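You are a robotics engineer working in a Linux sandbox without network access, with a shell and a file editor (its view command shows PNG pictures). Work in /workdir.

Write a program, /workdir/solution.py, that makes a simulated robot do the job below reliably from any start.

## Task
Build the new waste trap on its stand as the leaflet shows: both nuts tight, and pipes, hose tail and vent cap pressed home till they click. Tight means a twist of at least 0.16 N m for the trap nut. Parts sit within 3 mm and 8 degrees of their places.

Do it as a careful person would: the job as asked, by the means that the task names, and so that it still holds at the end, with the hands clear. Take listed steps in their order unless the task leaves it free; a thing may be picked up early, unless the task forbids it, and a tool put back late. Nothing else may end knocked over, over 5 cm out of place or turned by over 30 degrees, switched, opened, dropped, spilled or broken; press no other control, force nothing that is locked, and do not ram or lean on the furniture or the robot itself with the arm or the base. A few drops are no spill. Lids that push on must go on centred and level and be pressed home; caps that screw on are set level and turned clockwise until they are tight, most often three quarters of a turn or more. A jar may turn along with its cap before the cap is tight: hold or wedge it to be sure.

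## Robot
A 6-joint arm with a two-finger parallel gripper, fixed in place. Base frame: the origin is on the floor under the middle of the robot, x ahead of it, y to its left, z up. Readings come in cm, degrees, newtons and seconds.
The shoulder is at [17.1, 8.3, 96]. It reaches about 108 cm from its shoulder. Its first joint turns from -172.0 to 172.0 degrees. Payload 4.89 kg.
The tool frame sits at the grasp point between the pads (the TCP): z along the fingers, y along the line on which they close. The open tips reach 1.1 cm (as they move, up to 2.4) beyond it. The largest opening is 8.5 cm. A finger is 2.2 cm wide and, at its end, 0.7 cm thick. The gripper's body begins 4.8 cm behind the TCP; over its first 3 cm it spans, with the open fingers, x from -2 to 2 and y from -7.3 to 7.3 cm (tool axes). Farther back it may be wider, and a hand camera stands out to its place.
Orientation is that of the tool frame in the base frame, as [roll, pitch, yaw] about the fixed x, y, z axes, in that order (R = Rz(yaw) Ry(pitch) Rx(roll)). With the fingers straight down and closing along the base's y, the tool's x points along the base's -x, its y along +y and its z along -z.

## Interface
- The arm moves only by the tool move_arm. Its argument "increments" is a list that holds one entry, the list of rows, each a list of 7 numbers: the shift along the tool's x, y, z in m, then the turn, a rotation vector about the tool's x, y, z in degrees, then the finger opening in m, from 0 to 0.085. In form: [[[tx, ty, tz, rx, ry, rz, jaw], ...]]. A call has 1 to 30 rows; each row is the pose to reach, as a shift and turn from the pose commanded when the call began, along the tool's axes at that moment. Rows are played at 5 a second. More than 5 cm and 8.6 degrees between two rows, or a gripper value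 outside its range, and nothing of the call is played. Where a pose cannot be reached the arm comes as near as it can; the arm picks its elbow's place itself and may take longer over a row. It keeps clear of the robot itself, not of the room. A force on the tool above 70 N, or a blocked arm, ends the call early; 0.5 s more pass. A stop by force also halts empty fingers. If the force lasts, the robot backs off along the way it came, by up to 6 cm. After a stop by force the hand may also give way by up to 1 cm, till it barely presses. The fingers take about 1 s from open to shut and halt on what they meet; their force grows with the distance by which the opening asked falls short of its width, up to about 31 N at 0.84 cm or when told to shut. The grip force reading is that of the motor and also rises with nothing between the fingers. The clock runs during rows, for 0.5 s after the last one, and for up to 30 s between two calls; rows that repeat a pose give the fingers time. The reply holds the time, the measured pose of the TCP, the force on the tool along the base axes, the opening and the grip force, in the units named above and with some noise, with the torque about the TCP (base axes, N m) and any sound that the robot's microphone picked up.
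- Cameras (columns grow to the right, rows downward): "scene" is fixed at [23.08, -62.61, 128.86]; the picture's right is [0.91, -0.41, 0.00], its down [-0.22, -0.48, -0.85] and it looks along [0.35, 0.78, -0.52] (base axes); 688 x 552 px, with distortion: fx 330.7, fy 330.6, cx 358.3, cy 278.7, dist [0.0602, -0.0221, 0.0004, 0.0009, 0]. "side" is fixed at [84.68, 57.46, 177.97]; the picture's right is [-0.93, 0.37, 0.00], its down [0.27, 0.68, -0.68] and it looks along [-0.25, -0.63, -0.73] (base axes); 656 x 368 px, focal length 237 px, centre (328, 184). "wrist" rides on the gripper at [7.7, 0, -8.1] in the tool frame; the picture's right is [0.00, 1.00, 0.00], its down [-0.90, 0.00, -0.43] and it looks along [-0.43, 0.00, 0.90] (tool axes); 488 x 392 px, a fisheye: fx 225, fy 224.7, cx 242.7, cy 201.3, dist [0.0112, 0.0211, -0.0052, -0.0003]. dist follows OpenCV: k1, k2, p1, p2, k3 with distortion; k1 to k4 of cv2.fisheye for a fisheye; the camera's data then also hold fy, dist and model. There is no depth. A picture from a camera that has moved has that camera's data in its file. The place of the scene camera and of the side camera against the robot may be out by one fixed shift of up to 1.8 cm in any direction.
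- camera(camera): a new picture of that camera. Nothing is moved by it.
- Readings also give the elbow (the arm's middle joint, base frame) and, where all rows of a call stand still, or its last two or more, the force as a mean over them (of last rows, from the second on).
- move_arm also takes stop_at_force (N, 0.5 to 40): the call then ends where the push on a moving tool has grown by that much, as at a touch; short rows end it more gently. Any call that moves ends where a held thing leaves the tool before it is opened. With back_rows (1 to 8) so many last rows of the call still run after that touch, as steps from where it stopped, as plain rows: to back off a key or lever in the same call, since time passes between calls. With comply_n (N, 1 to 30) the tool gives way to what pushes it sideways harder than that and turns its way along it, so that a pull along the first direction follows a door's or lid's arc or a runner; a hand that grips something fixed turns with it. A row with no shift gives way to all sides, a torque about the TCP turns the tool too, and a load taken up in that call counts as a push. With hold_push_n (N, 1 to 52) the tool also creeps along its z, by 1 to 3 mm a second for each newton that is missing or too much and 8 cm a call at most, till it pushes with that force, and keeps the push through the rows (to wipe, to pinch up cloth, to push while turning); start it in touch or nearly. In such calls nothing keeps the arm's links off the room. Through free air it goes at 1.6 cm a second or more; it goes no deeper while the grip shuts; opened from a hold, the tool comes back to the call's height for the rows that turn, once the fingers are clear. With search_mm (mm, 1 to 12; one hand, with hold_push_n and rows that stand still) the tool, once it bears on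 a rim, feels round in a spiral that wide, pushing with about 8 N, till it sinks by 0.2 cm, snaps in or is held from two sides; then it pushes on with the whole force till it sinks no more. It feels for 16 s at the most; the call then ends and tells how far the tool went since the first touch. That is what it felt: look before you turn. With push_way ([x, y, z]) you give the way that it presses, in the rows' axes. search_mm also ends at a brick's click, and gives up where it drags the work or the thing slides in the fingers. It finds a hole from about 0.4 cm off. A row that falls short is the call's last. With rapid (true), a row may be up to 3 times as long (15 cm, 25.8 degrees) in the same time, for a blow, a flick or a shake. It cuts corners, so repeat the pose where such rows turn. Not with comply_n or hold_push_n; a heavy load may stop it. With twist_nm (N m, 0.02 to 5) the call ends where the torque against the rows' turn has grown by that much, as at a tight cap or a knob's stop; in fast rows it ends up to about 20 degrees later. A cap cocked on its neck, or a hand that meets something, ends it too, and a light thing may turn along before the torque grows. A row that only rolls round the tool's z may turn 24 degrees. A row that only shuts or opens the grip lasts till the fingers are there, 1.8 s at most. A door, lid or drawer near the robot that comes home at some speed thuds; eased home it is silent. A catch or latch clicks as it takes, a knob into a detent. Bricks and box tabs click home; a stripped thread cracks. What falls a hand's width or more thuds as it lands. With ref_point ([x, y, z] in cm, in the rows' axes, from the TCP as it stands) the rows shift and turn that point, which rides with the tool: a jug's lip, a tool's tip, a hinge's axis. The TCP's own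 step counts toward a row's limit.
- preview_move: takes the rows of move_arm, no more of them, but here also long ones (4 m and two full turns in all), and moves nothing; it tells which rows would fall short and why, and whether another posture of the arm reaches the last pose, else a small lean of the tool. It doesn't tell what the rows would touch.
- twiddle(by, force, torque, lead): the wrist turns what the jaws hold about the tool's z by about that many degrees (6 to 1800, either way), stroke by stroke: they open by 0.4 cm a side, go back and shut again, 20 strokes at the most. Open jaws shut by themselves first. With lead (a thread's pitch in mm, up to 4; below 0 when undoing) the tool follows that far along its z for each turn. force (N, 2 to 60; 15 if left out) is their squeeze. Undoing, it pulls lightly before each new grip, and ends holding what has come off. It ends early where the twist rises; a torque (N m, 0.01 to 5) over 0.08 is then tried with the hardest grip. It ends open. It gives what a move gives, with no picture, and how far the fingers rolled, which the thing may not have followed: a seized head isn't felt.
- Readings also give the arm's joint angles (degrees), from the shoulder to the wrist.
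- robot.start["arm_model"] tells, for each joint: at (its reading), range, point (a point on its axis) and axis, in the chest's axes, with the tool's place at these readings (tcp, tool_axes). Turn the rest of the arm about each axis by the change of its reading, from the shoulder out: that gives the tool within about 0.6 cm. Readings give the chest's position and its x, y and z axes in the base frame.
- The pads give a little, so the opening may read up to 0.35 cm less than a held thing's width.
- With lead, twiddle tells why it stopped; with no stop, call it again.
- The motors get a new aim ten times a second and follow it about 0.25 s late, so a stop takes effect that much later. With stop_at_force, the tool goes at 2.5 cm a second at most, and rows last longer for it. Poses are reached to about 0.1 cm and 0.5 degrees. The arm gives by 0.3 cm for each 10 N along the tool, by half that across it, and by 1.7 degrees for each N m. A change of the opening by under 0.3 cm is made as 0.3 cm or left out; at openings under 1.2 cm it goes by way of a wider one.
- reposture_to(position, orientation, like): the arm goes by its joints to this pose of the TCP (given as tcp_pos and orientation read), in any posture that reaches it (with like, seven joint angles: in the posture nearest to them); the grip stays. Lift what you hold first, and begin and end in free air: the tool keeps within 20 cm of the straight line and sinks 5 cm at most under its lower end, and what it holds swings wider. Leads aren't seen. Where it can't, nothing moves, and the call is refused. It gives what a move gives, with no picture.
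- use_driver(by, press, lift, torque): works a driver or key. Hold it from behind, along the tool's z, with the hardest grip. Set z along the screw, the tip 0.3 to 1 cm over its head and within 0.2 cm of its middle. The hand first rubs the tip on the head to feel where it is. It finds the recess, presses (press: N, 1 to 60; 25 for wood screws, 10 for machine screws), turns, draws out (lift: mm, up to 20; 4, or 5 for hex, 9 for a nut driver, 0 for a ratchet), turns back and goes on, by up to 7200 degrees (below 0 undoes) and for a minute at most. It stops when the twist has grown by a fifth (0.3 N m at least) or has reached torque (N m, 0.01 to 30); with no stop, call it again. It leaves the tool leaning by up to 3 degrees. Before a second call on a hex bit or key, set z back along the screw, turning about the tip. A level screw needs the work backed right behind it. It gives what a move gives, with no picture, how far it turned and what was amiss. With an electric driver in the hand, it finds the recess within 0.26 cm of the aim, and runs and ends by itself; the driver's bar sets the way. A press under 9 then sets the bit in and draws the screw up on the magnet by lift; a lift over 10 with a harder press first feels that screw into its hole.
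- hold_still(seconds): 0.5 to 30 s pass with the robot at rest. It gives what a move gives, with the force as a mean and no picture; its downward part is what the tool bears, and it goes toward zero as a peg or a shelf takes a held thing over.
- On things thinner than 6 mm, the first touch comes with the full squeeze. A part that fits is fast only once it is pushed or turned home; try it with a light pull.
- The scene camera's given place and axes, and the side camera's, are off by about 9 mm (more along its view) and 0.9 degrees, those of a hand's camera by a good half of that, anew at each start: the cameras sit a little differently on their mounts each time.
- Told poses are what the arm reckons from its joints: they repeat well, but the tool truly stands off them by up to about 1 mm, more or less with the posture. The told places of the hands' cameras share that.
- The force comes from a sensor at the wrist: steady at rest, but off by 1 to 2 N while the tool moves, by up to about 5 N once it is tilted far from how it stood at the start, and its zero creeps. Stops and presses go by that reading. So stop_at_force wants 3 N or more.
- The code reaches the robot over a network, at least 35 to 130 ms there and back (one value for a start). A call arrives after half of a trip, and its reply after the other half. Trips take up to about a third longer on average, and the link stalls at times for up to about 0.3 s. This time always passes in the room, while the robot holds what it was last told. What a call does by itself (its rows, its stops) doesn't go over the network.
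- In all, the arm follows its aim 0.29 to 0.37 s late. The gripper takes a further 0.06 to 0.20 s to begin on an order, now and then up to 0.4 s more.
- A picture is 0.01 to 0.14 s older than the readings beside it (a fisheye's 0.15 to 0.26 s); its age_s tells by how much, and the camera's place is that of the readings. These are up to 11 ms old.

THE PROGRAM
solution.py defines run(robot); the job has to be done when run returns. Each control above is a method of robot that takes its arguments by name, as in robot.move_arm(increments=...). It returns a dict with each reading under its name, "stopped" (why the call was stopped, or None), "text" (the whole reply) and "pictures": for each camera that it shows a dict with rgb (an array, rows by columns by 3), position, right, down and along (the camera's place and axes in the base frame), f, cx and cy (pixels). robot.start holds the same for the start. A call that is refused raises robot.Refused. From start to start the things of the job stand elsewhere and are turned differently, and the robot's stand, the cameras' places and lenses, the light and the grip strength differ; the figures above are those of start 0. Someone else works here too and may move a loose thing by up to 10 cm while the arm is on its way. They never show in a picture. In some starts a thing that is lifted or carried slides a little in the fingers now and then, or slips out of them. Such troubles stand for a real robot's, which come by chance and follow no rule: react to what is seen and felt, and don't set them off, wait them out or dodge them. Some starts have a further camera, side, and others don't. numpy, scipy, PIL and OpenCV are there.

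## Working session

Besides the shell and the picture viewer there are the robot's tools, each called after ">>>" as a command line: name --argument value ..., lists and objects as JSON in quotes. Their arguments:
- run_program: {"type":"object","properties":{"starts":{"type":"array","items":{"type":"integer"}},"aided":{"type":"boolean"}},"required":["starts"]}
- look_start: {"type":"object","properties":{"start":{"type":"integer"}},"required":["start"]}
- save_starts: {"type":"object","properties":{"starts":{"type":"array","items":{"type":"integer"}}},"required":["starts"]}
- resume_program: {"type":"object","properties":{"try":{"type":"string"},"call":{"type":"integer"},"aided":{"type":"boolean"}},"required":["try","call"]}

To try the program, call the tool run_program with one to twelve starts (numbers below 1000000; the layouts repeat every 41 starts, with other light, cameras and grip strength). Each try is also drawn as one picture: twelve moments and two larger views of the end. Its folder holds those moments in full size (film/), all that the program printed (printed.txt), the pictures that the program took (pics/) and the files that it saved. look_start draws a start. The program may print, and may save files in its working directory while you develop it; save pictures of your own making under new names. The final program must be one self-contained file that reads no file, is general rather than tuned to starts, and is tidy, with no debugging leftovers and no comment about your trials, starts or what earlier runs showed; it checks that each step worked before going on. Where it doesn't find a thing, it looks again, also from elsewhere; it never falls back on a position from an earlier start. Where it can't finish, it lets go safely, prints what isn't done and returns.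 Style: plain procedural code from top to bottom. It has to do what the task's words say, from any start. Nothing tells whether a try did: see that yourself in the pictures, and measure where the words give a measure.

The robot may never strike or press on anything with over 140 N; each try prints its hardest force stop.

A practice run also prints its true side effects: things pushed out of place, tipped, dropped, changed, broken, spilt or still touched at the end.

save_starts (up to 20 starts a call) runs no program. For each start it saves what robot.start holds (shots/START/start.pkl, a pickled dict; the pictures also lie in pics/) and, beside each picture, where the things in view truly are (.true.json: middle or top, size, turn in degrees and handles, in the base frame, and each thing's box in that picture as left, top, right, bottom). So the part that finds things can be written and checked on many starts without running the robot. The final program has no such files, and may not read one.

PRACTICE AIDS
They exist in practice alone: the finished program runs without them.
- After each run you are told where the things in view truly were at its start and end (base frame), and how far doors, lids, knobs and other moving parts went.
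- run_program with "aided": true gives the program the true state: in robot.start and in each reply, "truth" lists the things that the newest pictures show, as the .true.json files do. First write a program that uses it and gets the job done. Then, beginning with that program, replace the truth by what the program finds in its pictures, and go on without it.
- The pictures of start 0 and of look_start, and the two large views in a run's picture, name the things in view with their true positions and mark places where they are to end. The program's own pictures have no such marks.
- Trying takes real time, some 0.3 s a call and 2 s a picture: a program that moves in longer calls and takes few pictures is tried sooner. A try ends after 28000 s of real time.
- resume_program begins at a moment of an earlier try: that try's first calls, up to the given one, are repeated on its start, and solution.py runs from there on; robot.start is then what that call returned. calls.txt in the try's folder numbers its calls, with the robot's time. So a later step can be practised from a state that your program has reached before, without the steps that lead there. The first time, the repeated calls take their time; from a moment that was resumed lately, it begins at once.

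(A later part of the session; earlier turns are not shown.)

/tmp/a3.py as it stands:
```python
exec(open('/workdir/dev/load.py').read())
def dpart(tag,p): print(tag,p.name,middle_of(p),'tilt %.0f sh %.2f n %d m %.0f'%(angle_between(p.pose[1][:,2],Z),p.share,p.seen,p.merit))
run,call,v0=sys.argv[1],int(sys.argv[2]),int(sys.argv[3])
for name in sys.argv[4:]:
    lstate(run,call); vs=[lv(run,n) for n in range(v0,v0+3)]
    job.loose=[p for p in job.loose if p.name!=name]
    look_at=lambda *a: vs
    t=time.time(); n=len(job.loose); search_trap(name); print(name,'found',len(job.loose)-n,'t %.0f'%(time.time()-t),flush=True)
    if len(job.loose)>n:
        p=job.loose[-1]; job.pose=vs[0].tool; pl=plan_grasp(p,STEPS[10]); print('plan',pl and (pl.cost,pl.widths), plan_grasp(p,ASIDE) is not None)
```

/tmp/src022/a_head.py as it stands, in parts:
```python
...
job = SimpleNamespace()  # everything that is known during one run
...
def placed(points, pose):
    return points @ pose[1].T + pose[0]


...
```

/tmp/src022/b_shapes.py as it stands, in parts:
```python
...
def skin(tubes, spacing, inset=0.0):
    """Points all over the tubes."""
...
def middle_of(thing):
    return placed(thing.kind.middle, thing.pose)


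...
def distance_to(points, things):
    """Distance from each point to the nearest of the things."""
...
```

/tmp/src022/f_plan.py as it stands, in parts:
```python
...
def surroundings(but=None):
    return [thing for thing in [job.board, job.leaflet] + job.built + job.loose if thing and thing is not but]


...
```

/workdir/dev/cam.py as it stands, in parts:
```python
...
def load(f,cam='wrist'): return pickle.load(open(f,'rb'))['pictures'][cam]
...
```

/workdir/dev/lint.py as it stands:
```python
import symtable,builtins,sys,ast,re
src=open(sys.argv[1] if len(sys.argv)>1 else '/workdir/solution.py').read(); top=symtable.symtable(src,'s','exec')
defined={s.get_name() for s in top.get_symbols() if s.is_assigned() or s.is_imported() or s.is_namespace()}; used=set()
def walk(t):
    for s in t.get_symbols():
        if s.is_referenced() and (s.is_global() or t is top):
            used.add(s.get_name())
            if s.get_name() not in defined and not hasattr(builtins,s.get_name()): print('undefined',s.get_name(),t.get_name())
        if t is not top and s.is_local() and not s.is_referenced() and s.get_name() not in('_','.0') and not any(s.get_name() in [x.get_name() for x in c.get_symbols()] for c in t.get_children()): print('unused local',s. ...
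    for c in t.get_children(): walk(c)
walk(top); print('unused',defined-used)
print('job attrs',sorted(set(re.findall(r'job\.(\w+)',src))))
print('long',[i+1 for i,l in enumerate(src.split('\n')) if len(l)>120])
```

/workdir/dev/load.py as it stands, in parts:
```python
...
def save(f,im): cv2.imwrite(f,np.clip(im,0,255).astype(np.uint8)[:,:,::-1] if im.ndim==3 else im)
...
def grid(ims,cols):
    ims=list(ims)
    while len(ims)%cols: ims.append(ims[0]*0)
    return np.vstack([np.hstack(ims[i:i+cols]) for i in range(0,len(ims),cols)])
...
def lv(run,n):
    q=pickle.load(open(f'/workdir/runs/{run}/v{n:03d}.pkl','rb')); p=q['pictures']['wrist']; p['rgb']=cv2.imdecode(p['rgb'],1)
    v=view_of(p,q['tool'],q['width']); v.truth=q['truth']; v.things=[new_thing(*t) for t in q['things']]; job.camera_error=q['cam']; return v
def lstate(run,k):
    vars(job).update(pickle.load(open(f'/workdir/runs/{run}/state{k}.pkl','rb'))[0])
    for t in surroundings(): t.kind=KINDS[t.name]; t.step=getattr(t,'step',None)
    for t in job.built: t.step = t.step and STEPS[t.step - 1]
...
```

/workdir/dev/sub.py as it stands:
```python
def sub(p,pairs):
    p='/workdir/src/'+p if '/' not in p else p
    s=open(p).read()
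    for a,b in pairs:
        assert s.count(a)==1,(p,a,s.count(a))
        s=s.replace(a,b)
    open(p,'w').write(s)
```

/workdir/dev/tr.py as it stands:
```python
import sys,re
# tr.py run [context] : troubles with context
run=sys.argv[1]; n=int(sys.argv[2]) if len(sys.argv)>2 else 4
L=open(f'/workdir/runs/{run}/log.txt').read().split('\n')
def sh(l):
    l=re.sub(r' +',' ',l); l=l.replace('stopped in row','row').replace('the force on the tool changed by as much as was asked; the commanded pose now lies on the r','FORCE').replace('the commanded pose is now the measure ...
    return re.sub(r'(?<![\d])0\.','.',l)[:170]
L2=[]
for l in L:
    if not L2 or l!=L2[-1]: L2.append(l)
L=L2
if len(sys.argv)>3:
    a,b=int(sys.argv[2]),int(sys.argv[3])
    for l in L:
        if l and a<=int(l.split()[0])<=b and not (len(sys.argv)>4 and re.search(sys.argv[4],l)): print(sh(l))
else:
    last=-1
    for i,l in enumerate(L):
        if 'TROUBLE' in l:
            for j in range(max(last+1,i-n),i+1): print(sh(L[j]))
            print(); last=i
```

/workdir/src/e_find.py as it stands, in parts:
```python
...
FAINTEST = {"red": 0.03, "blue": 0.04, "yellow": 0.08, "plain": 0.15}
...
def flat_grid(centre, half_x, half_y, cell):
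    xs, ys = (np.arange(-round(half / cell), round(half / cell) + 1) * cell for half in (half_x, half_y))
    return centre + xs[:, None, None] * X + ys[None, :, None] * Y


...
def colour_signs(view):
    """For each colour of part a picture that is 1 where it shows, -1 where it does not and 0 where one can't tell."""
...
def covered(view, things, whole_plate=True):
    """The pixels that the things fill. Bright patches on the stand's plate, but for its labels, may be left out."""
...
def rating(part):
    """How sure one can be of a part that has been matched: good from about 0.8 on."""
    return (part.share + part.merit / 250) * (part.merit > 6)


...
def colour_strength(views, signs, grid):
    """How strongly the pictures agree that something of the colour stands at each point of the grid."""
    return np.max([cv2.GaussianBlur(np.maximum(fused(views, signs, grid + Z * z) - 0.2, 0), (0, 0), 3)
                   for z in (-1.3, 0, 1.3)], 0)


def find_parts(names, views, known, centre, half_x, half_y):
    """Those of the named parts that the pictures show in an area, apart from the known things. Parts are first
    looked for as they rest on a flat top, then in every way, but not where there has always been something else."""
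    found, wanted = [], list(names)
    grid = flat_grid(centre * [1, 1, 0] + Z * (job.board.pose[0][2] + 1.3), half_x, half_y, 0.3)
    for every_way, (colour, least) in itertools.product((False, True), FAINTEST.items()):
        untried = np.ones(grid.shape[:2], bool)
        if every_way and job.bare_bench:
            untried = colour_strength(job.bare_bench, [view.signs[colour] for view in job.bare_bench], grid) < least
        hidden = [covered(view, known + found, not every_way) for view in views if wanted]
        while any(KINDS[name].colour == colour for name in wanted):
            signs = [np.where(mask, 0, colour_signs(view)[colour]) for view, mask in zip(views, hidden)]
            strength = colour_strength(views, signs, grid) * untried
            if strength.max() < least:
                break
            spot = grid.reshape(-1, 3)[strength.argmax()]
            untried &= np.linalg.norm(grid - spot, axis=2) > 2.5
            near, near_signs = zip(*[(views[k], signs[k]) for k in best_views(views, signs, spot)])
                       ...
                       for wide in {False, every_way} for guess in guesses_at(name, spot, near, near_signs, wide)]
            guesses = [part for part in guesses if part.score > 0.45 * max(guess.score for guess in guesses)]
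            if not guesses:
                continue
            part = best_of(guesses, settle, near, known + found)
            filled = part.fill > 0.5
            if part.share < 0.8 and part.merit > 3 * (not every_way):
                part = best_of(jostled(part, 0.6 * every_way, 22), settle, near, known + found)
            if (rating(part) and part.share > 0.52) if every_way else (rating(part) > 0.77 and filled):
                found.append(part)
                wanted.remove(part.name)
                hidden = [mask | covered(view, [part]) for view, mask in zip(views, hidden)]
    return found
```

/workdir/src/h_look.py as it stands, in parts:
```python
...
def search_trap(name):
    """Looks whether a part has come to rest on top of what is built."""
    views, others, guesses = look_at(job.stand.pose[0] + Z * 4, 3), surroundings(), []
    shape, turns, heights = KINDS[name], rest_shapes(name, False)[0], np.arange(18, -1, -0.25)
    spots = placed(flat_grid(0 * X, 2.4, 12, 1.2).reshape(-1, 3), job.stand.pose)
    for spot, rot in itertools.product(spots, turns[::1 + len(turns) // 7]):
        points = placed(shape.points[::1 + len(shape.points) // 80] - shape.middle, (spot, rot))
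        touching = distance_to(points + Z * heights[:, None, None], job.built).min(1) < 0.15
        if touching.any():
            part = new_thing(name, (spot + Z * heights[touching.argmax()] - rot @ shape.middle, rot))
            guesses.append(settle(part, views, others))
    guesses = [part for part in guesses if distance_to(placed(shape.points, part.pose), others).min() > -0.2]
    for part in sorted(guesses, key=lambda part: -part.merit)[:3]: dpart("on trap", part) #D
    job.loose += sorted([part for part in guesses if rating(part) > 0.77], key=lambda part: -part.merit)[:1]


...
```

```bash
cd /workdir && python3 - <<'E'
exec(open('/workdir/dev/sub.py').read())
sub('h_look.py',[("""    guesses = [part for part in guesses if distance_to(placed(shape.points, part.pose), others).min() > -0.2]
""","""    core = skin(shape.solid, 0.5, 0.13)
    guesses = [part for part in guesses if distance_to(placed(core, part.pose), others).min() > -0.08]
""")])
E
cat > /tmp/a6.py <<'E'
exec(open('/workdir/dev/load.py').read())
run='023_start113'; lstate(run,94); old=[lv(run,n) for n in range(2,12)]; vs=[lv(run,n) for n in range(36,40)]
first=lv(run,16).things
for v in old: v.signs={c:s*~covered(v,first) for c,s in colour_signs(v).items()}
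job.loose=[p for p in job.loose if p.name!='seal']
for bb in ([],old):
    job.bare_bench=bb; t=time.time()
    F=find_parts(['seal','gasket','strainer'],vs,surroundings(),placed(X*10,job.board.pose),29,58)
    print([(p.name,middle_of(p),round(p.share,2),round(p.merit)) for p in F],'t %.0f'%(time.time()-t))
g=flat_grid(placed(X*10,job.board.pose)+Z*1.3,29,58,0.3)
m=[colour_strength(old,[v.signs[c] for v in old],g)>=FAINTEST[c] for c in FAINTEST]
save('/tmp/o.png',grid([(x[::-1,::-1]*200+30).astype(np.uint8) for x in m],2))
E
export OMP_NUM_THREADS=1; python3 /tmp/a6.py > /tmp/o1 2>&1 & (sed -i 's/STEPS\[10\]/next(s for s in steps_left() if s.name==name)/' /tmp/a3.py; python3 /tmp/a3.py 023_start113 94 33 seal nut; python3 /tmp/a3.py 021_start22 570 157 gasket); wait; cat /tmp/o1
```

```text
on trap seal [67.54 -3.69 86.4 ] tilt 29 sh 0.87 n 252 m 44
on trap seal [68.03 -3.71 86.36] tilt 8 sh 0.61 n 262 m 14
on trap seal [68.02 -3.18 86.58] tilt 13 sh 0.63 n 262 m 13
seal found 1 t 14
plan (np.float64(1.8014070581932535), (0.62, 2.12)) True
on trap nut [70.39  9.11 88.31] tilt 23 sh 0.28 n 355 m -0
on trap nut [69.17 -3.8  87.49] tilt 156 sh 0.45 n 344 m -2
on trap nut [68.37 -3.99 87.7 ] tilt 160 sh 0.43 n 305 m -4
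nut found 0 t 19
on trap gasket [72.94  7.75 92.63] tilt 13 sh 0.90 n 231 m 41
on trap gasket [72.94  7.75 92.71] tilt 15 sh 0.78 n 230 m 26
on trap gasket [70.73 -8.79 92.03] tilt 37 sh 0.21 n 176 m -0
gasket found 1 t 21
plan (np.float64(1.2545363810306318), (1.33, 2.83)) True
[('seal', array([ 79.06, -50.68,  74.32]), np.float64(0.55), 12)] t 2
[('seal', array([ 79.13, -46.43,  75.67]), np.float64(0.7), 9)] t 3
```

View /tmp/o.png

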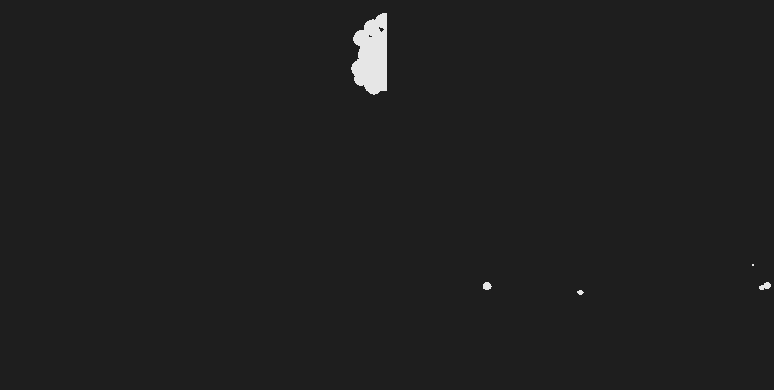

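```bash
cd /workdir && python3 - <<'E'
exec(open('/workdir/dev/sub.py').read())
sub('e_find.py',[("""        untried = np.ones(grid.shape[:2], bool)
        if every_way and job.bare_bench:
            untried = colour_strength(job.bare_bench, [view.signs[colour] for view in job.bare_bench], grid) < least
""","""        untried = ~(clutter & every_way)
"""),
("""half_x, half_y, 0.3)
    for every_way""","""half_x, half_y, 0.3)
    clutter = cluttered(grid)
    for every_way"""),
('''def find_parts(''','''def cluttered(grid):
    """Where on the grid the first look over the bench showed something other than the parts."""
    views, marks = job.bare_bench, np.zeros(grid.shape[:2], np.uint8)
    for colour, least in FAINTEST.items() if views else ():
        marks |= colour_strength(views, [view.signs[colour] for view in views], grid) > least
    return cv2.dilate(marks, np.ones((11, 11))) > 0


def find_parts(''')])
E
sed -i '/^g=flat_grid/,$d' /tmp/a6.py; python3 /tmp/a6.py; sh dev/make.sh final; awk 'length>120' solution.py; python3 dev/lint.py | grep -v 'unused local' | head -3; sh dev/make.sh dev; rm -rf /tmp/src025; cp -r src /tmp/src025; export OMP_NUM_THREADS=1; (time python3 /tmp/t3.py 1 28 40) 2>&1 | cut -c1-200 | tail -12
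```

```text
[('seal', array([ 79.06, -50.68,  74.32]), np.float64(0.55), 12)] t 2
[('seal', array([ 79.13, -46.43,  75.67]), np.float64(0.7), 9)] t 3
1869 solution.py
unused {'run'}
job attrs ['arm', 'bare_bench', 'board', 'built', 'camera_error', 'clicks', 'force', 'grip_width', 'handled', 'held', 'hold', 'in_doubt', 'jaw', 'leaflet', 'loose', 'misses', 'pose', 'robot', 'searches', 'seated', 'snaps', 'stand', 'stand_spot', 'threaded', 'tints', 'troubles', 'width', 'widths']
long []
1948 solution.py
1 x73 seal 1.6 0/0 | seal 1.6 0/0 | nut 0.4 4/15 | nut 0.4 8/15 | STRANDED [] t0 pipe 1.6 40/45 | tee 3.9 47/45 | valv 0.4 0/0 | floa 0.6 0/0 | tail 1.0 28/60 | cap 0.2 0/0 | gask 1.4 0/0 | bowl 0.7 0
28 x88 seal 1.5 0/0 | seal 1.5 0/0 | nut 0.2 0/0 | nut 0.2 0/0 | STRANDED [('hose tail', True)] t10 pipe 1.8 40/45 | tee 1.9 45/45 | valv 0.5 0/0 | floa 0.6 0/0 |
   tail NONE [ 98.94 -25.28  75.47] r 96 tilt 115 aside True
 cap 0.3 15/15 | gask 1.4 0/0 | bowl 1.5 30/30 | stra 0.7 0/0 | t 40
40 x83 seal 1.5 0/0 | seal 1.5 0/0 | nut 0.2 0/0 | nut 0.2 0/0 | STRANDED [('bowl', True)] t3 pipe 2.5 42/45 | tee 1.8 45/45 | valv 0.4 0/0 | floa 3.0 8/90 | tail 1.1 30/60 | cap 0.2 0/0 | gask 1.4 0/
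   bowl NONE [97.1  49.89 76.26] r 104 tilt 60 aside False
 stra 0.5 0/0 | t 25

real	1m31.653s
user	1m31.076s
sys	0m0.544s
```

```bash
cd /workdir && python3 - <<'E'
exec(open('/workdir/dev/sub.py').read())
sub('e_find.py',[("""            if (rating(part) and part.share > 0.52) if every_way else (rating(part) > 0.77 and filled):
""","""            likely = rating(part) and part.share > 0.52 and not cluttered(flat_grid(middle_of(part), 0, 0, 1)).any()
            if likely if every_way else rating(part) > 0.77 and filled:
""")])
s=open('/workdir/src/e_find.py').read()
s=s.replace("""            likely = rating(part) and part.share > 0.52 and not cluttered(flat_grid(middle_of(part), 0, 0, 1)).any()
            if likely if every_way else rating(part) > 0.77 and filled:
""","""            in_clutter = clutter.flat[np.linalg.norm(grid - middle_of(part), axis=2).argmin()]
            sure, likely = rating(part) > 0.77 and filled, rating(part) and part.share > 0.52 and not in_clutter
            if sure or (likely and every_way):
""")
open('/workdir/src/e_find.py','w').write(s)
E
python3 /tmp/a6.py; sh /tmp/r.sh /tmp/t.py | cut -c1-100 | grep -v "MISS \[\]"; sh dev/make.sh final; awk 'length>120' solution.py;  sh dev/make.sh dev; rm -rf /tmp/src025; cp -r src /tmp/src025
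```

```text
[('seal', array([ 79.06, -50.68,  74.32]), np.float64(0.55), 12)] t 2
[('seal', array([ 79.81, -44.54,  75.47]), np.float64(0.84), 6)] t 2
    outlet tee [ 0.11 -0.21  0.08] dt -0 (tilt 90) share 0.83 merit 48
    strainer [-0.15 -0.01 -0.02] dt -12 (tilt 26) share 0.58 merit 18
    hose tail [-0.   -0.   -0.33] dt 1 (tilt 113) share 0.72 merit 19
    vent float [-0.16 -0.02  0.12] dt -7 (tilt 90) share 0.74 merit 14
1871 solution.py
1950 solution.py
```

>>> run_program --starts '[113,130,133,136,139,142,145,148,151,154,157,160]' --aided true

```text
start 113: the program ran to its end; ended at 1404 s after 717 calls; force stops 0; side effects: none; picture: runs/025_start113/film.png
truly, at the start (base frame, cm): red seal middle [53.1, 5.6, 76.5], turned -90.0 degrees; red seal middle [53.1, -3.6, 76.5], turned -90.0 degrees; waste gasket middle [53.1, 24.5, 76.5], turned -90.0 degrees; waste bowl middle [68.6, 34.5, 77.4], turned -90.0 degrees; basket strainer middle [61.3, 18.3, 77.0], turned 144.0 degrees; blue check valve middle [51.4, -16.7, 76.4], turned 134.0 degrees; yellow vent float middle [52.3, -36.6, 76.3], turned -140.0 degrees; trap nut middle [53.5, 33.6, 76.1], turned -134.0 degrees; trap nut middle [60.7, -28.8, 76.1], turned -126.0 degrees; inlet pipe middle [77.3, 28.3, 76.5], turned -83.0 degrees; hose tail middle [76.8, -28.4, 76.5], turned 3.0 degrees; outlet tee middle [50.6, -27.9, 77.1], turned 171.0 degrees; vent cap middle [73.9, -34.9, 76.6], turned 165.0 degrees
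truly, at the end (base frame, cm): waste gasket middle [68.2, 5.6, 92.3], turned -66.0 degrees; waste bowl middle [68.2, 5.6, 92.8], turned -90.0 degrees; basket strainer middle [68.2, 5.7, 94.9], turned 144.0 degrees; trap nut middle [68.1, 5.6, 86.0], turned -126.0 degrees; trap nut middle [68.1, -3.6, 86.0], turned -110.0 degrees; inlet pipe middle [68.1, 8.0, 87.6], turned -89.0 degrees; hose tail middle [68.1, 11.8, 92.6], turned -86.0 degrees; outlet tee middle [68.1, -5.1, 88.6], turned -92.0 degrees; vent cap middle [68.1, -3.6, 94.1], turned 173.0 degrees; trap bend stand middle [68.1, 1.0, 80.6], turned -90.0 degrees; teal work board middle [62.6, 1.0, 76.2], turned -90.0 degrees
Trying again: the vent cap slipped out of the fingers.
Trying again: the gasket slipped out of the fingers.
Trying again: the gasket does not sit in its place.
The trap is built.

start 130: the program ran to its end; ended at 1148 s after 613 calls; force stops 0; side effects: none; picture: runs/025_start130/film.png
truly, at the start (base frame, cm): red seal middle [68.1, 10.6, 76.5], turned -90.0 degrees; red seal middle [68.1, 1.4, 76.5], turned -90.0 degrees; waste gasket middle [68.1, 29.5, 76.5], turned -90.0 degrees; waste bowl middle [88.1, 40.8, 77.4], turned -101.0 degrees; basket strainer middle [70.2, 20.4, 77.0], turned -135.0 degrees; blue check valve middle [90.1, -31.3, 76.4], turned -40.0 degrees; yellow vent float middle [74.7, -17.2, 76.3], turned -74.0 degrees; trap nut middle [91.1, 24.7, 76.1], turned 0.0 degrees; trap nut middle [90.7, -23.3, 76.1], turned -115.0 degrees; inlet pipe middle [77.6, 28.6, 76.8], turned 5.0 degrees; hose tail middle [61.6, -13.5, 75.8], turned 96.0 degrees; outlet tee middle [81.4, -18.5, 77.1], turned -105.0 degrees; vent cap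 middle [94.7, 1.2, 75.7], turned 87.0 degrees
truly, at the end (base frame, cm): red seal middle [83.1, 10.7, 86.1], turned -89.0 degrees; red seal middle [83.1, 1.4, 86.1], turned -90.0 degrees; waste gasket middle [83.0, 10.6, 92.3], turned -90.0 degrees; waste bowl middle [83.1, 10.7, 92.8], turned -101.0 degrees; basket strainer middle [83.2, 10.6, 94.9], turned -136.0 degrees; trap nut middle [83.1, 10.6, 86.0], turned 6.0 degrees; trap nut middle [83.1, 1.4, 86.0], turned -108.0 degrees; inlet pipe middle [83.1, 13.0, 87.6], turned -90.0 degrees; hose tail middle [83.0, 16.8, 92.6], turned 165.0 degrees; outlet tee middle [83.2, -0.1, 88.6], turned -88.0 degrees; vent cap middle [83.1, 1.4, 94.1], turned -23.0 degrees; trap bend stand middle [83.1, 6.0, 80.6], turned -90.0 degrees; teal work board middle [77.6, 6.0, 76.2], turned -90.0 degrees
The trap is built.

start 133: the program ran to its end; ended at 1239 s after 635 calls; force stops 0; side effects: none; picture: runs/025_start133/film.png
truly, at the start (base frame, cm): red seal middle [53.1, 5.6, 76.5], turned -90.0 degrees; red seal middle [53.1, -3.6, 76.5], turned -90.0 degrees; waste gasket middle [53.1, 24.5, 76.5], turned -90.0 degrees; waste bowl middle [71.9, 36.5, 77.4], turned 158.0 degrees; basket strainer middle [76.6, 25.7, 77.0], turned 95.0 degrees; blue check valve middle [58.6, -25.2, 76.4], turned -167.0 degrees; yellow vent float middle [65.2, -28.0, 76.3], turned -52.0 degrees; trap nut middle [53.1, 15.3, 76.1], turned -90.0 degrees; trap nut middle [63.5, -16.3, 76.1], turned -149.0 degrees; inlet pipe middle [60.2, 26.7, 76.8], turned -84.0 degrees; hose tail middle [76.6, -31.6, 76.5], turned 33.0 degrees; outlet tee middle [77.9, -23.8, 76.8], turned 18.0 degrees; vent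 cap middle [53.4, -33.9, 76.6], turned -63.0 degrees; trap bend stand middle [68.1, 1.0, 80.6], turned -90.0 degrees; teal work board middle [62.6, 1.0, 76.2], turned -90.0 degrees
truly, at the end (base frame, cm): red seal middle [68.1, 5.6, 86.1], turned -89.0 degrees; red seal middle [68.1, -3.6, 86.1], turned -91.0 degrees; waste gasket middle [68.0, 5.6, 92.3], turned -91.0 degrees; waste bowl middle [68.1, 5.6, 92.8], turned 157.0 degrees; basket strainer middle [68.1, 5.7, 94.9], turned 95.0 degrees; yellow vent float middle [68.1, -3.6, 93.7], turned -54.0 degrees; trap nut middle [68.1, 5.6, 86.0], turned -88.0 degrees; trap nut middle [68.1, -3.6, 86.0], turned -143.0 degrees; inlet pipe middle [68.1, 8.0, 87.6], turned -91.0 degrees; hose tail middle [68.1, 11.8, 92.6], turned -64.0 degrees; outlet tee middle [68.1, -5.1, 88.6], turned -91.0 degrees; vent cap middle [68.1, -3.6, 94.1], turned -57.0 degrees; trap bend stand middle [68.1, 1.0, 80.6], turned -90.0 degrees; teal work board middle [62.6, 1.0, 76.2], turned -90.0 degrees
Trying again: a pose is out of reach.
The trap is built.

start 136: the program ran to its end; ended at 1343 s after 702 calls; force stops 0; side effects: none; picture: runs/025_start136/film.png
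truly, at the start (base frame, cm): red seal middle [73.1, 15.6, 76.5], turned -90.0 degrees; red seal middle [73.1, 6.4, 76.5], turned -90.0 degrees; waste gasket middle [73.1, 34.5, 76.5], turned -90.0 degrees; waste bowl middle [88.5, 44.6, 77.5], turned -90.0 degrees; basket strainer middle [73.1, 44.8, 77.0], turned -144.0 degrees; blue check valve middle [66.4, 14.0, 74.6], turned 97.0 degrees; yellow vent float middle [96.6, -18.6, 76.3], turned 163.0 degrees; trap nut middle [68.4, 22.9, 76.1], turned 14.0 degrees; trap nut middle [80.6, -9.8, 76.1], turned -117.0 degrees; inlet pipe middle [92.2, 35.5, 77.3], turned 152.0 degrees; hose tail middle [90.9, -23.0, 76.6], turned -153.0 degrees; outlet tee middle [82.3, -25.9, 77.1], turned -108.0 degrees; vent cap middle [70.2, -1.6, 76.6], turned 94.0 degrees
truly, at the end (base frame, cm): waste gasket middle [73.1, 34.5, 76.5], turned -90.0 degrees; waste bowl middle [88.6, 44.6, 77.4], turned -89.0 degrees; basket strainer middle [73.1, 44.8, 77.0], turned -144.0 degrees; blue check valve middle [66.4, 14.0, 74.6], turned 97.0 degrees; yellow vent float middle [96.6, -18.6, 76.3], turned 163.0 degrees; trap nut middle [88.1, 15.6, 86.0], turned 18.0 degrees; trap nut middle [88.1, 6.4, 86.0], turned -111.0 degrees; inlet pipe middle [88.1, 18.0, 87.6], turned -90.0 degrees; hose tail middle [90.9, -23.0, 76.6], turned -153.0 degrees; outlet tee middle [88.1, 4.9, 88.6], turned -90.0 degrees; vent cap middle [70.2, -1.6, 76.6], turned 94.0 degrees
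Trying again: the fingers met something on their way in.
Trying again: the fingers met something on their way in.
Trying again: the fingers met something on their way in.
Trying again: the fingers met something on their way in.
Trying again: the fingers met something on their way in.
Trying again: the fingers met something on their way in.
Trying again: the fingers met something on their way in.
Trying again: the fingers met something on their way in.
Trying again: the fingers met something on their way in.
Trying again: the fingers met something on their way in.
Trying again: the fingers met something on their way in.
Trying again: the fingers met something on their way in.
Stopped: too many tries have failed. Not done: check valve, vent float, hose tail, vent cap, gasket, bowl, strainer.

start 139: the program ran to its end; ended at 1144 s after 625 calls; force stops 0; side effects: none; picture: runs/025_start139/film.png
truly, at the start (base frame, cm): red seal middle [58.1, 15.6, 76.5], turned -90.0 degrees; red seal middle [58.1, 6.4, 76.5], turned -90.0 degrees; waste gasket middle [58.1, 34.5, 76.5], turned -90.0 degrees; waste bowl middle [68.7, 42.9, 77.4], turned -89.0 degrees; basket strainer middle [60.0, 45.3, 77.0], turned -100.0 degrees; blue check valve middle [65.3, -2.0, 76.4], turned 48.0 degrees; yellow vent float middle [85.7, -26.8, 75.0], turned -88.0 degrees; trap nut middle [53.4, 24.7, 76.1], turned -124.0 degrees; trap nut middle [66.5, -9.0, 76.1], turned 81.0 degrees; inlet pipe middle [85.0, 37.6, 76.1], turned -158.0 degrees; hose tail middle [53.8, -12.7, 76.5], turned 65.0 degrees; outlet tee middle [58.9, -26.2, 77.1], turned 28.0 degrees; vent cap middle [78.0, -18.4, 76.6], turned -99.0 degrees
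truly, at the end (base frame, cm): red seal middle [73.1, 15.6, 86.1], turned -89.0 degrees; red seal middle [73.1, 6.4, 86.1], turned -91.0 degrees; waste gasket middle [73.2, 15.5, 92.3], turned -96.0 degrees; waste bowl middle [73.2, 15.6, 92.8], turned -90.0 degrees; basket strainer middle [73.1, 15.6, 94.9], turned -99.0 degrees; blue check valve middle [73.1, 21.8, 91.1], turned 49.0 degrees; yellow vent float middle [73.1, 6.4, 93.7], turned -15.0 degrees; trap nut middle [73.1, 15.6, 86.0], turned -115.0 degrees; trap nut middle [73.1, 6.4, 86.0], turned 85.0 degrees; inlet pipe middle [73.1, 17.9, 87.6], turned -90.0 degrees; hose tail middle [73.1, 21.8, 92.6], turned -100.0 degrees; outlet tee middle [73.1, 4.9, 88.6], turned -89.0 degrees; vent cap middle [73.1, 6.4, 94.1], turned -100.0 degrees; trap bend stand middle [73.1, 11.0, 80.6], turned -90.0 degrees; teal work board middle [67.6, 11.0, 76.2], turned -90.0 degrees
The trap is built.

start 142: the program ran to its end; ended at 1132 s after 635 calls; force stops 0; side effects: none; picture: runs/025_start142/film.png
truly, at the start (base frame, cm): red seal middle [63.1, 10.6, 76.5], turned -90.0 degrees; red seal middle [63.1, 1.4, 76.5], turned -90.0 degrees; waste gasket middle [63.1, 29.5, 76.5], turned -90.0 degrees; waste bowl middle [83.4, 41.3, 77.4], turned 30.0 degrees; basket strainer middle [61.8, 39.7, 77.0], turned 180.0 degrees; blue check valve middle [84.0, -29.1, 76.4], turned 162.0 degrees; yellow vent float middle [68.5, 1.2, 76.3], turned 18.0 degrees; trap nut middle [58.5, 21.1, 76.1], turned 165.0 degrees; trap nut middle [69.4, -9.7, 76.1], turned 102.0 degrees; inlet pipe middle [71.8, 25.1, 76.8], turned -72.0 degrees; hose tail middle [60.2, -14.4, 76.5], turned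 19.0 degrees; outlet tee middle [72.8, -20.9, 77.1], turned -159.0 degrees; vent cap middle [89.5, -3.4, 75.8], turned -92.0 degrees
truly, at the end (base frame, cm): waste gasket middle [78.2, 10.6, 92.3], turned -90.0 degrees; waste bowl middle [78.2, 10.6, 92.8], turned 30.0 degrees; basket strainer middle [78.2, 10.6, 94.9], turned -180.0 degrees; trap nut middle [78.2, 1.4, 86.0], turned 155.0 degrees; trap nut middle [78.2, 10.6, 86.0], turned 108.0 degrees; inlet pipe middle [78.3, 13.0, 87.6], turned -91.0 degrees; hose tail middle [78.3, 16.8, 92.6], turned -108.0 degrees; outlet tee middle [78.2, -0.1, 88.6], turned -90.0 degrees; vent cap middle [78.2, 1.4, 94.1], turned -139.0 degrees; trap bend stand middle [78.2, 6.0, 80.6], turned -90.0 degrees; teal work board middle [72.7, 6.0, 76.2], turned -90.0 degrees
The trap is built.

start 145: the program ran to its end; ended at 1252 s after 666 calls; force stops 0; side effects: none; picture: runs/025_start145/film.png
truly, at the start (base frame, cm): red seal middle [58.1, 5.6, 76.5], turned -90.0 degrees; red seal middle [58.1, -3.6, 76.5], turned -90.0 degrees; waste gasket middle [58.1, 24.5, 76.5], turned -90.0 degrees; waste bowl middle [81.0, 35.4, 77.4], turned -94.0 degrees; basket strainer middle [67.6, 29.4, 77.0], turned -6.0 degrees; blue check valve middle [84.1, -36.4, 74.6], turned -92.0 degrees; yellow vent float middle [76.8, -40.2, 76.3], turned 78.0 degrees; trap nut middle [65.9, 16.5, 76.1], turned -73.0 degrees; trap nut middle [59.5, -31.4, 76.1], turned 153.0 degrees; inlet pipe middle [77.1, 25.4, 76.8], turned 170.0 degrees; hose tail middle [77.8, -35.5, 76.5], turned -150.0 degrees; outlet tee middle [78.6, -22.7, 77.1], turned 65.0 degrees; vent cap middle [66.1, -22.7,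 76.6], turned -52.0 degrees
truly, at the end (base frame, cm): red seal middle [73.1, 5.6, 86.1], turned -88.0 degrees; red seal middle [73.1, -3.6, 86.1], turned -91.0 degrees; waste gasket middle [73.1, 5.5, 92.3], turned -90.0 degrees; waste bowl middle [73.2, 5.6, 92.8], turned -94.0 degrees; basket strainer middle [73.2, 5.5, 94.9], turned -6.0 degrees; trap nut middle [73.1, 5.6, 86.0], turned -64.0 degrees; trap nut middle [73.1, -3.6, 86.0], turned 159.0 degrees; inlet pipe middle [73.1, 7.9, 87.6], turned -90.0 degrees; hose tail middle [73.2, 11.8, 92.6], turned -74.0 degrees; outlet tee middle [73.1, -5.1, 88.6], turned -90.0 degrees; vent cap middle [73.1, -3.6, 94.1], turned -52.0 degrees; trap bend stand middle [73.1, 1.0, 80.6], turned -90.0 degrees; teal work board middle [67.6, 1.0, 76.2], turned -90.0 degrees
Trying again: the fingers did not close on the nut as they should.
The trap is built.

start 148: the program ran to its end; ended at 1231 s after 652 calls; force stops 0; side effects: none; picture: runs/025_start148/film.png
truly, at the start (base frame, cm): red seal middle [63.1, 5.6, 76.5], turned -90.0 degrees; red seal middle [63.1, -3.6, 76.5], turned -90.0 degrees; waste gasket middle [63.1, 24.5, 76.5], turned -90.0 degrees; waste bowl middle [91.6, 29.6, 76.5], turned 83.0 degrees; basket strainer middle [72.8, 32.7, 77.0], turned -4.0 degrees; blue check valve middle [72.0, -20.6, 76.4], turned -114.0 degrees; yellow vent float middle [64.5, -14.3, 76.3], turned -57.0 degrees; trap nut middle [63.1, 15.3, 76.1], turned -90.0 degrees; trap nut middle [85.8, -27.7, 76.1], turned 12.0 degrees; inlet pipe middle [71.1, 18.4, 76.8], turned 50.0 degrees; hose tail middle [74.4, -35.9, 76.5], turned -126.0 degrees; outlet tee middle [85.1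, -37.0, 77.1], turned -54.0 degrees; vent cap middle [58.5, -38.0, 76.6], turned 100.0 degrees
truly, at the end (base frame, cm): waste gasket middle [78.1, 5.7, 92.3], turned -89.0 degrees; waste bowl middle [78.2, 5.7, 92.8], turned 57.0 degrees; basket strainer middle [78.2, 5.6, 94.9], turned -5.0 degrees; trap nut middle [78.1, 5.6, 86.0], turned -82.0 degrees; trap nut middle [78.1, -3.6, 86.0], turned 20.0 degrees; inlet pipe middle [78.1, 8.0, 87.6], turned -91.0 degrees; hose tail middle [78.2, 11.8, 92.6], turned 63.0 degrees; outlet tee middle [78.1, -5.1, 88.6], turned -90.0 degrees; vent cap middle [78.1, -3.6, 94.1], turned 99.0 degrees; trap bend stand middle [78.1, 1.0, 80.6], turned -90.0 degrees; teal work board middle [72.6, 1.0, 76.2], turned -90.0 degrees
Trying again: the inlet pipe lies in the fingers in a way that does not suit its place.
Trying again: a pose is out of reach.
The trap is built.

start 151: the program ran to its end; ended at 1297 s after 671 calls; force stops 0; side effects: none; picture: runs/025_start151/film.png
truly, at the start (base frame, cm): red seal middle [73.1, 15.6, 76.5], turned -90.0 degrees; red seal middle [73.1, 6.4, 76.5], turned -90.0 degrees; waste gasket middle [73.1, 34.5, 76.5], turned -90.0 degrees; waste bowl middle [96.2, 43.5, 77.4], turned -43.0 degrees; basket strainer middle [74.9, 46.4, 77.0], turned 6.0 degrees; blue check valve middle [93.4, -9.0, 76.4], turned 57.0 degrees; yellow vent float middle [84.3, -24.8, 76.3], turned 77.0 degrees; trap nut middle [70.6, 26.4, 76.1], turned 115.0 degrees; trap nut middle [70.6, -2.2, 76.1], turned 103.0 degrees; inlet pipe middle [85.7, 28.1, 76.8], turned -122.0 degrees; hose tail middle [99.0, -25.3, 75.8], turned 61.0 degrees; outlet tee middle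 [74.0, -26.7, 77.1], turned -137.0 degrees; vent cap middle [96.2, -3.7, 76.6], turned -131.0 degrees
truly, at the end (base frame, cm): red seal middle [88.0, 15.7, 86.1], turned -89.0 degrees; red seal middle [88.0, 6.4, 86.1], turned -97.0 degrees; waste gasket middle [87.9, 15.6, 92.3], turned -88.0 degrees; waste bowl middle [87.9, 15.6, 92.8], turned -8.0 degrees; basket strainer middle [87.9, 15.6, 94.9], turned 68.0 degrees; blue check valve middle [87.9, 21.9, 91.0], turned -15.0 degrees; yellow vent float middle [88.0, 6.4, 93.7], turned 78.0 degrees; trap nut middle [88.0, 15.6, 86.0], turned 123.0 degrees; trap nut middle [88.0, 6.4, 86.0], turned 112.0 degrees; inlet pipe middle [88.0, 18.0, 87.6], turned -90.0 degrees; hose tail middle [88.0, 21.9, 92.6], turned 132.0 degrees; outlet tee middle [88.0, 4.9, 88.6], turned -90.0 degrees; vent cap middle [88.0, 6.4, 94.1], turned -131.0 degrees; trap bend stand middle [88.0, 11.0, 80.6], turned -90.0 degrees; teal work board middle [82.6, 11.0, 76.2], turned -90.0 degrees
The trap is built.

start 154: the program ran to its end; ended at 1101 s after 607 calls; force stops 0; side effects: none; picture: runs/025_start154/film.png
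truly, at the start (base frame, cm): red seal middle [53.1, 5.6, 76.5], turned -90.0 degrees; red seal middle [53.1, -3.6, 76.5], turned -90.0 degrees; waste gasket middle [53.1, 24.5, 76.5], turned -90.0 degrees; waste bowl middle [68.6, 34.5, 77.4], turned -90.0 degrees; basket strainer middle [61.3, 18.3, 77.0], turned 144.0 degrees; blue check valve middle [51.4, -16.7, 76.4], turned 134.0 degrees; yellow vent float middle [52.3, -36.6, 76.3], turned -140.0 degrees; trap nut middle [53.5, 33.6, 76.1], turned -134.0 degrees; trap nut middle [60.7, -28.8, 76.1], turned -126.0 degrees; inlet pipe middle [77.3, 28.3, 76.5], turned -83.0 degrees; hose tail middle [76.8, -28.4, 76.5], turned 3.0 degrees; outlet tee middle [50.6, -27.9, 77.1], turned 171.0 degrees; vent cap middle [73.9, -34.9, 76.6], turned 165.0 degrees; trap bend stand middle [68.1, 1.0, 80.6], turned -90.0 degrees; teal work board middle [62.6, 1.0, 76.2], turned -90.0 degrees; waste trap leaflet middle [92.4, -1.6, 87.3], turned -81.0 degrees
truly, at the end (base frame, cm): red seal middle [68.1, 5.7, 86.1], turned -89.0 degrees; red seal middle [68.1, -3.6, 86.1], turned -89.0 degrees; waste gasket middle [68.0, 5.6, 92.3], turned -91.0 degrees; waste bowl middle [68.1, 5.6, 92.8], turned -90.0 degrees; basket strainer middle [68.1, 5.6, 94.9], turned 145.0 degrees; trap nut middle [68.1, 5.6, 86.0], turned -129.0 degrees; trap nut middle [68.1, -3.6, 86.0], turned -126.0 degrees; inlet pipe middle [68.1, 8.0, 87.6], turned -90.0 degrees; hose tail middle [68.1, 11.8, 92.6], turned -87.0 degrees; outlet tee middle [68.1, -5.1, 88.6], turned -89.0 degrees; vent cap middle [68.1, -3.6, 94.1], turned 164.0 degrees; trap bend stand middle [68.1, 1.0, 80.6], turned -90.0 degrees; teal work board middle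 [62.6, 1.0, 76.2], turned -90.0 degrees
The trap is built.

start 157: the program ran to its end; ended at 1057 s after 568 calls; force stops 0; side effects: none; picture: runs/025_start157/film.png
truly, at the start (base frame, cm): red seal middle [53.1, 0.6, 76.5], turned -90.0 degrees; red seal middle [53.1, -8.6, 76.5], turned -90.0 degrees; waste gasket middle [53.1, 19.5, 76.5], turned -90.0 degrees; waste bowl middle [72.8, 27.5, 77.4], turned -119.0 degrees; basket strainer middle [51.3, 27.5, 77.0], turned 64.0 degrees; blue check valve middle [75.8, -24.5, 76.4], turned 76.0 degrees; yellow vent float middle [55.0, -29.4, 76.3], turned -139.0 degrees; trap nut middle [49.7, 10.0, 76.1], turned 119.0 degrees; trap nut middle [51.5, -41.5, 76.1], turned -27.0 degrees; inlet pipe middle [68.5, 15.2, 76.8], turned 176.0 degrees; hose tail middle [58.0, -20.6, 76.5], turned 85.0 degrees; outlet tee middle [66.9, -35.7, 77.1], turned 91.0 degrees; vent cap middle [80.5, -32.9, 75.7], turned -99.0 degrees; trap bend stand middle [68.1, -4.0, 80.6], turned -90.0 degrees; teal work board middle [62.6, -4.0, 76.2], turned -90.0 degrees
truly, at the end (base frame, cm): waste gasket middle [68.2, 0.5, 92.3], turned -92.0 degrees; waste bowl middle [68.2, 0.5, 92.8], turned -120.0 degrees; basket strainer middle [68.2, 0.6, 94.9], turned 63.0 degrees; trap nut middle [68.2, 0.6, 86.0], turned 113.0 degrees; trap nut middle [68.1, -8.6, 86.0], turned -20.0 degrees; inlet pipe middle [68.2, 2.9, 87.6], turned -90.0 degrees; hose tail middle [68.1, 6.8, 92.6], turned -64.0 degrees; outlet tee middle [68.1, -10.2, 88.6], turned -90.0 degrees; vent cap middle [68.1, -8.6, 94.1], turned 51.0 degrees; trap bend stand middle [68.2, -4.0, 80.6], turned -90.0 degrees; teal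 work board middle [62.6, -4.0, 76.2], turned -90.0 degrees
The trap is built.

start 160: the program ran to its end; ended at 1254 s after 668 calls; force stops 0; side effects: none; picture: runs/025_start160/film.png
truly, at the start (base frame, cm): red seal middle [68.1, 5.6, 76.5], turned -90.0 degrees; red seal middle [68.1, -3.6, 76.5], turned -90.0 degrees; waste gasket middle [68.1, 24.5, 76.5], turned -90.0 degrees; waste bowl middle [83.6, 34.5, 77.4], turned -90.0 degrees; basket strainer middle [68.4, 33.1, 77.0], turned -145.0 degrees; blue check valve middle [87.4, -27.1, 76.4], turned 11.0 degrees; yellow vent float middle [74.7, 3.0, 76.3], turned -92.0 degrees; trap nut middle [68.1, 15.3, 76.1], turned -90.0 degrees; trap nut middle [65.0, -12.4, 76.1], turned 24.0 degrees; inlet pipe middle [87.2, 21.4, 76.8], turned 81.0 degrees; hose tail middle [61.7, -35.4, 75.9], turned -151.0 degrees; outlet tee middle [78.5, -16.2, 77.1], turned 169.0 degrees; vent cap middle [93.6, -27.6, 76.1], turned 55.0 degrees; trap bend stand middle [83.1, 1.0, 80.6], turned -90.0 degrees; teal work board middle [77.6, 1.0, 76.2], turned -90.0 degrees
truly, at the end (base frame, cm): red seal middle [83.1, 5.7, 86.1], turned -90.0 degrees; red seal middle [83.2, -3.6, 86.1], turned -88.0 degrees; waste gasket middle [83.2, 5.6, 92.3], turned -89.0 degrees; waste bowl middle [83.2, 5.6, 92.8], turned -93.0 degrees; basket strainer middle [83.2, 5.7, 94.9], turned -145.0 degrees; trap nut middle [83.1, 5.6, 86.0], turned -78.0 degrees; trap nut middle [83.1, -3.6, 86.0], turned 32.0 degrees; inlet pipe middle [83.2, 8.0, 87.6], turned -91.0 degrees; hose tail middle [83.3, 11.8, 92.6], turned 119.0 degrees; outlet tee middle [83.1, -5.1, 88.6], turned -91.0 degrees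; vent cap middle [83.1, -3.6, 94.1], turned 93.0 degrees; trap bend stand middle [83.1, 1.0, 80.6], turned -90.0 degrees; teal work board middle [77.6, 1.0, 76.2], turned -90.0 degrees
The trap is built.
```

```bash
cd /workdir; python3 dev/tr.py 025_start136 3 | grep -v "^$" | grep -v TROUBLE | sed 's/ERR//' | cut -c1-140 | head -14; grep -h " plan " runs/025_start136/log.txt | tail -12 | cut -c1-110 | awk 'NR%3==1'; grep -h " bench " runs/025_start136/log.txt | cut -c1-200
```

```text
 742 v105 before grasp .98 36
 742 v105 final check valve [66.37 14. 74.58] tilt 90.0 sh .90 n 108 m 18  [-.03 -. -.02] tilt 90 yaw 97.0
 746 v105 > row 10: FORCE [63.97 13.71 76.41] [-1.8 -1.9 2.8]
 796 v114 before grasp .99 36
 796 v114 final check valve [66.39 13.99 74.58] tilt 90.0 sh .92 n 106 m 20  [-.01 -.01 -.02] tilt 90 yaw 97.0
 800 v114 > row 10: FORCE [63.96 13.68 76.39] [-1.9 -1.8 2.8]
 850 v123 before grasp .97 36
 850 v123 final check valve [66.4 13.99 74.58] tilt 90.0 sh .91 n 106 m 20  [ . -.01 -.02] tilt 90 yaw 97.0
 853 v123 > row 10: FORCE [63.92 13.74 76.4 ] [-2.3 -1.6 2.1]
 903 v132 before grasp .89 36
 903 v132 final check valve [66.4 13.99 74.58] tilt 90.0 sh .89 n 106 m 19  [ . -.01 -.02] tilt 90 yaw 97.0
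 907 v132 > row 10: FORCE [63.96 13.75 76.35] [-2.3 -1.5 2.3]
 957 v141 before grasp .98 36
 957 v141 final check valve [66.4 13.98 74.58] tilt 90.0 sh .92 n 106 m 20  [ . -.02 -.02] tilt 90 yaw 97.0
  739 v104 plan 1.66 lean 30/60 (1.20 2.70) tcp [-1.48  0.    3.68] cam el 74
  898 v131 plan 10.66 lean 30/60 (1.20 2.70) tcp [-1.48  0.    3.68] cam el 74
 1059 v158 plan 20.08 lean 30/60 (1.20 1.90) tcp [-1.48  0.    3.68] cam el 74
 1221 v185 plan 29.08 lean 30/60 (1.20 1.90) tcp [-1.48  0.    3.68] cam el 74
   54 v15 bench [-0.69  0.15 -0.33] [ 0.1  -0.24  0.03] [82.6  11.07 75.1 ] [88.08 11.07 86.07] (0.96 528 721.02) [101.     0.3   73.97]
```

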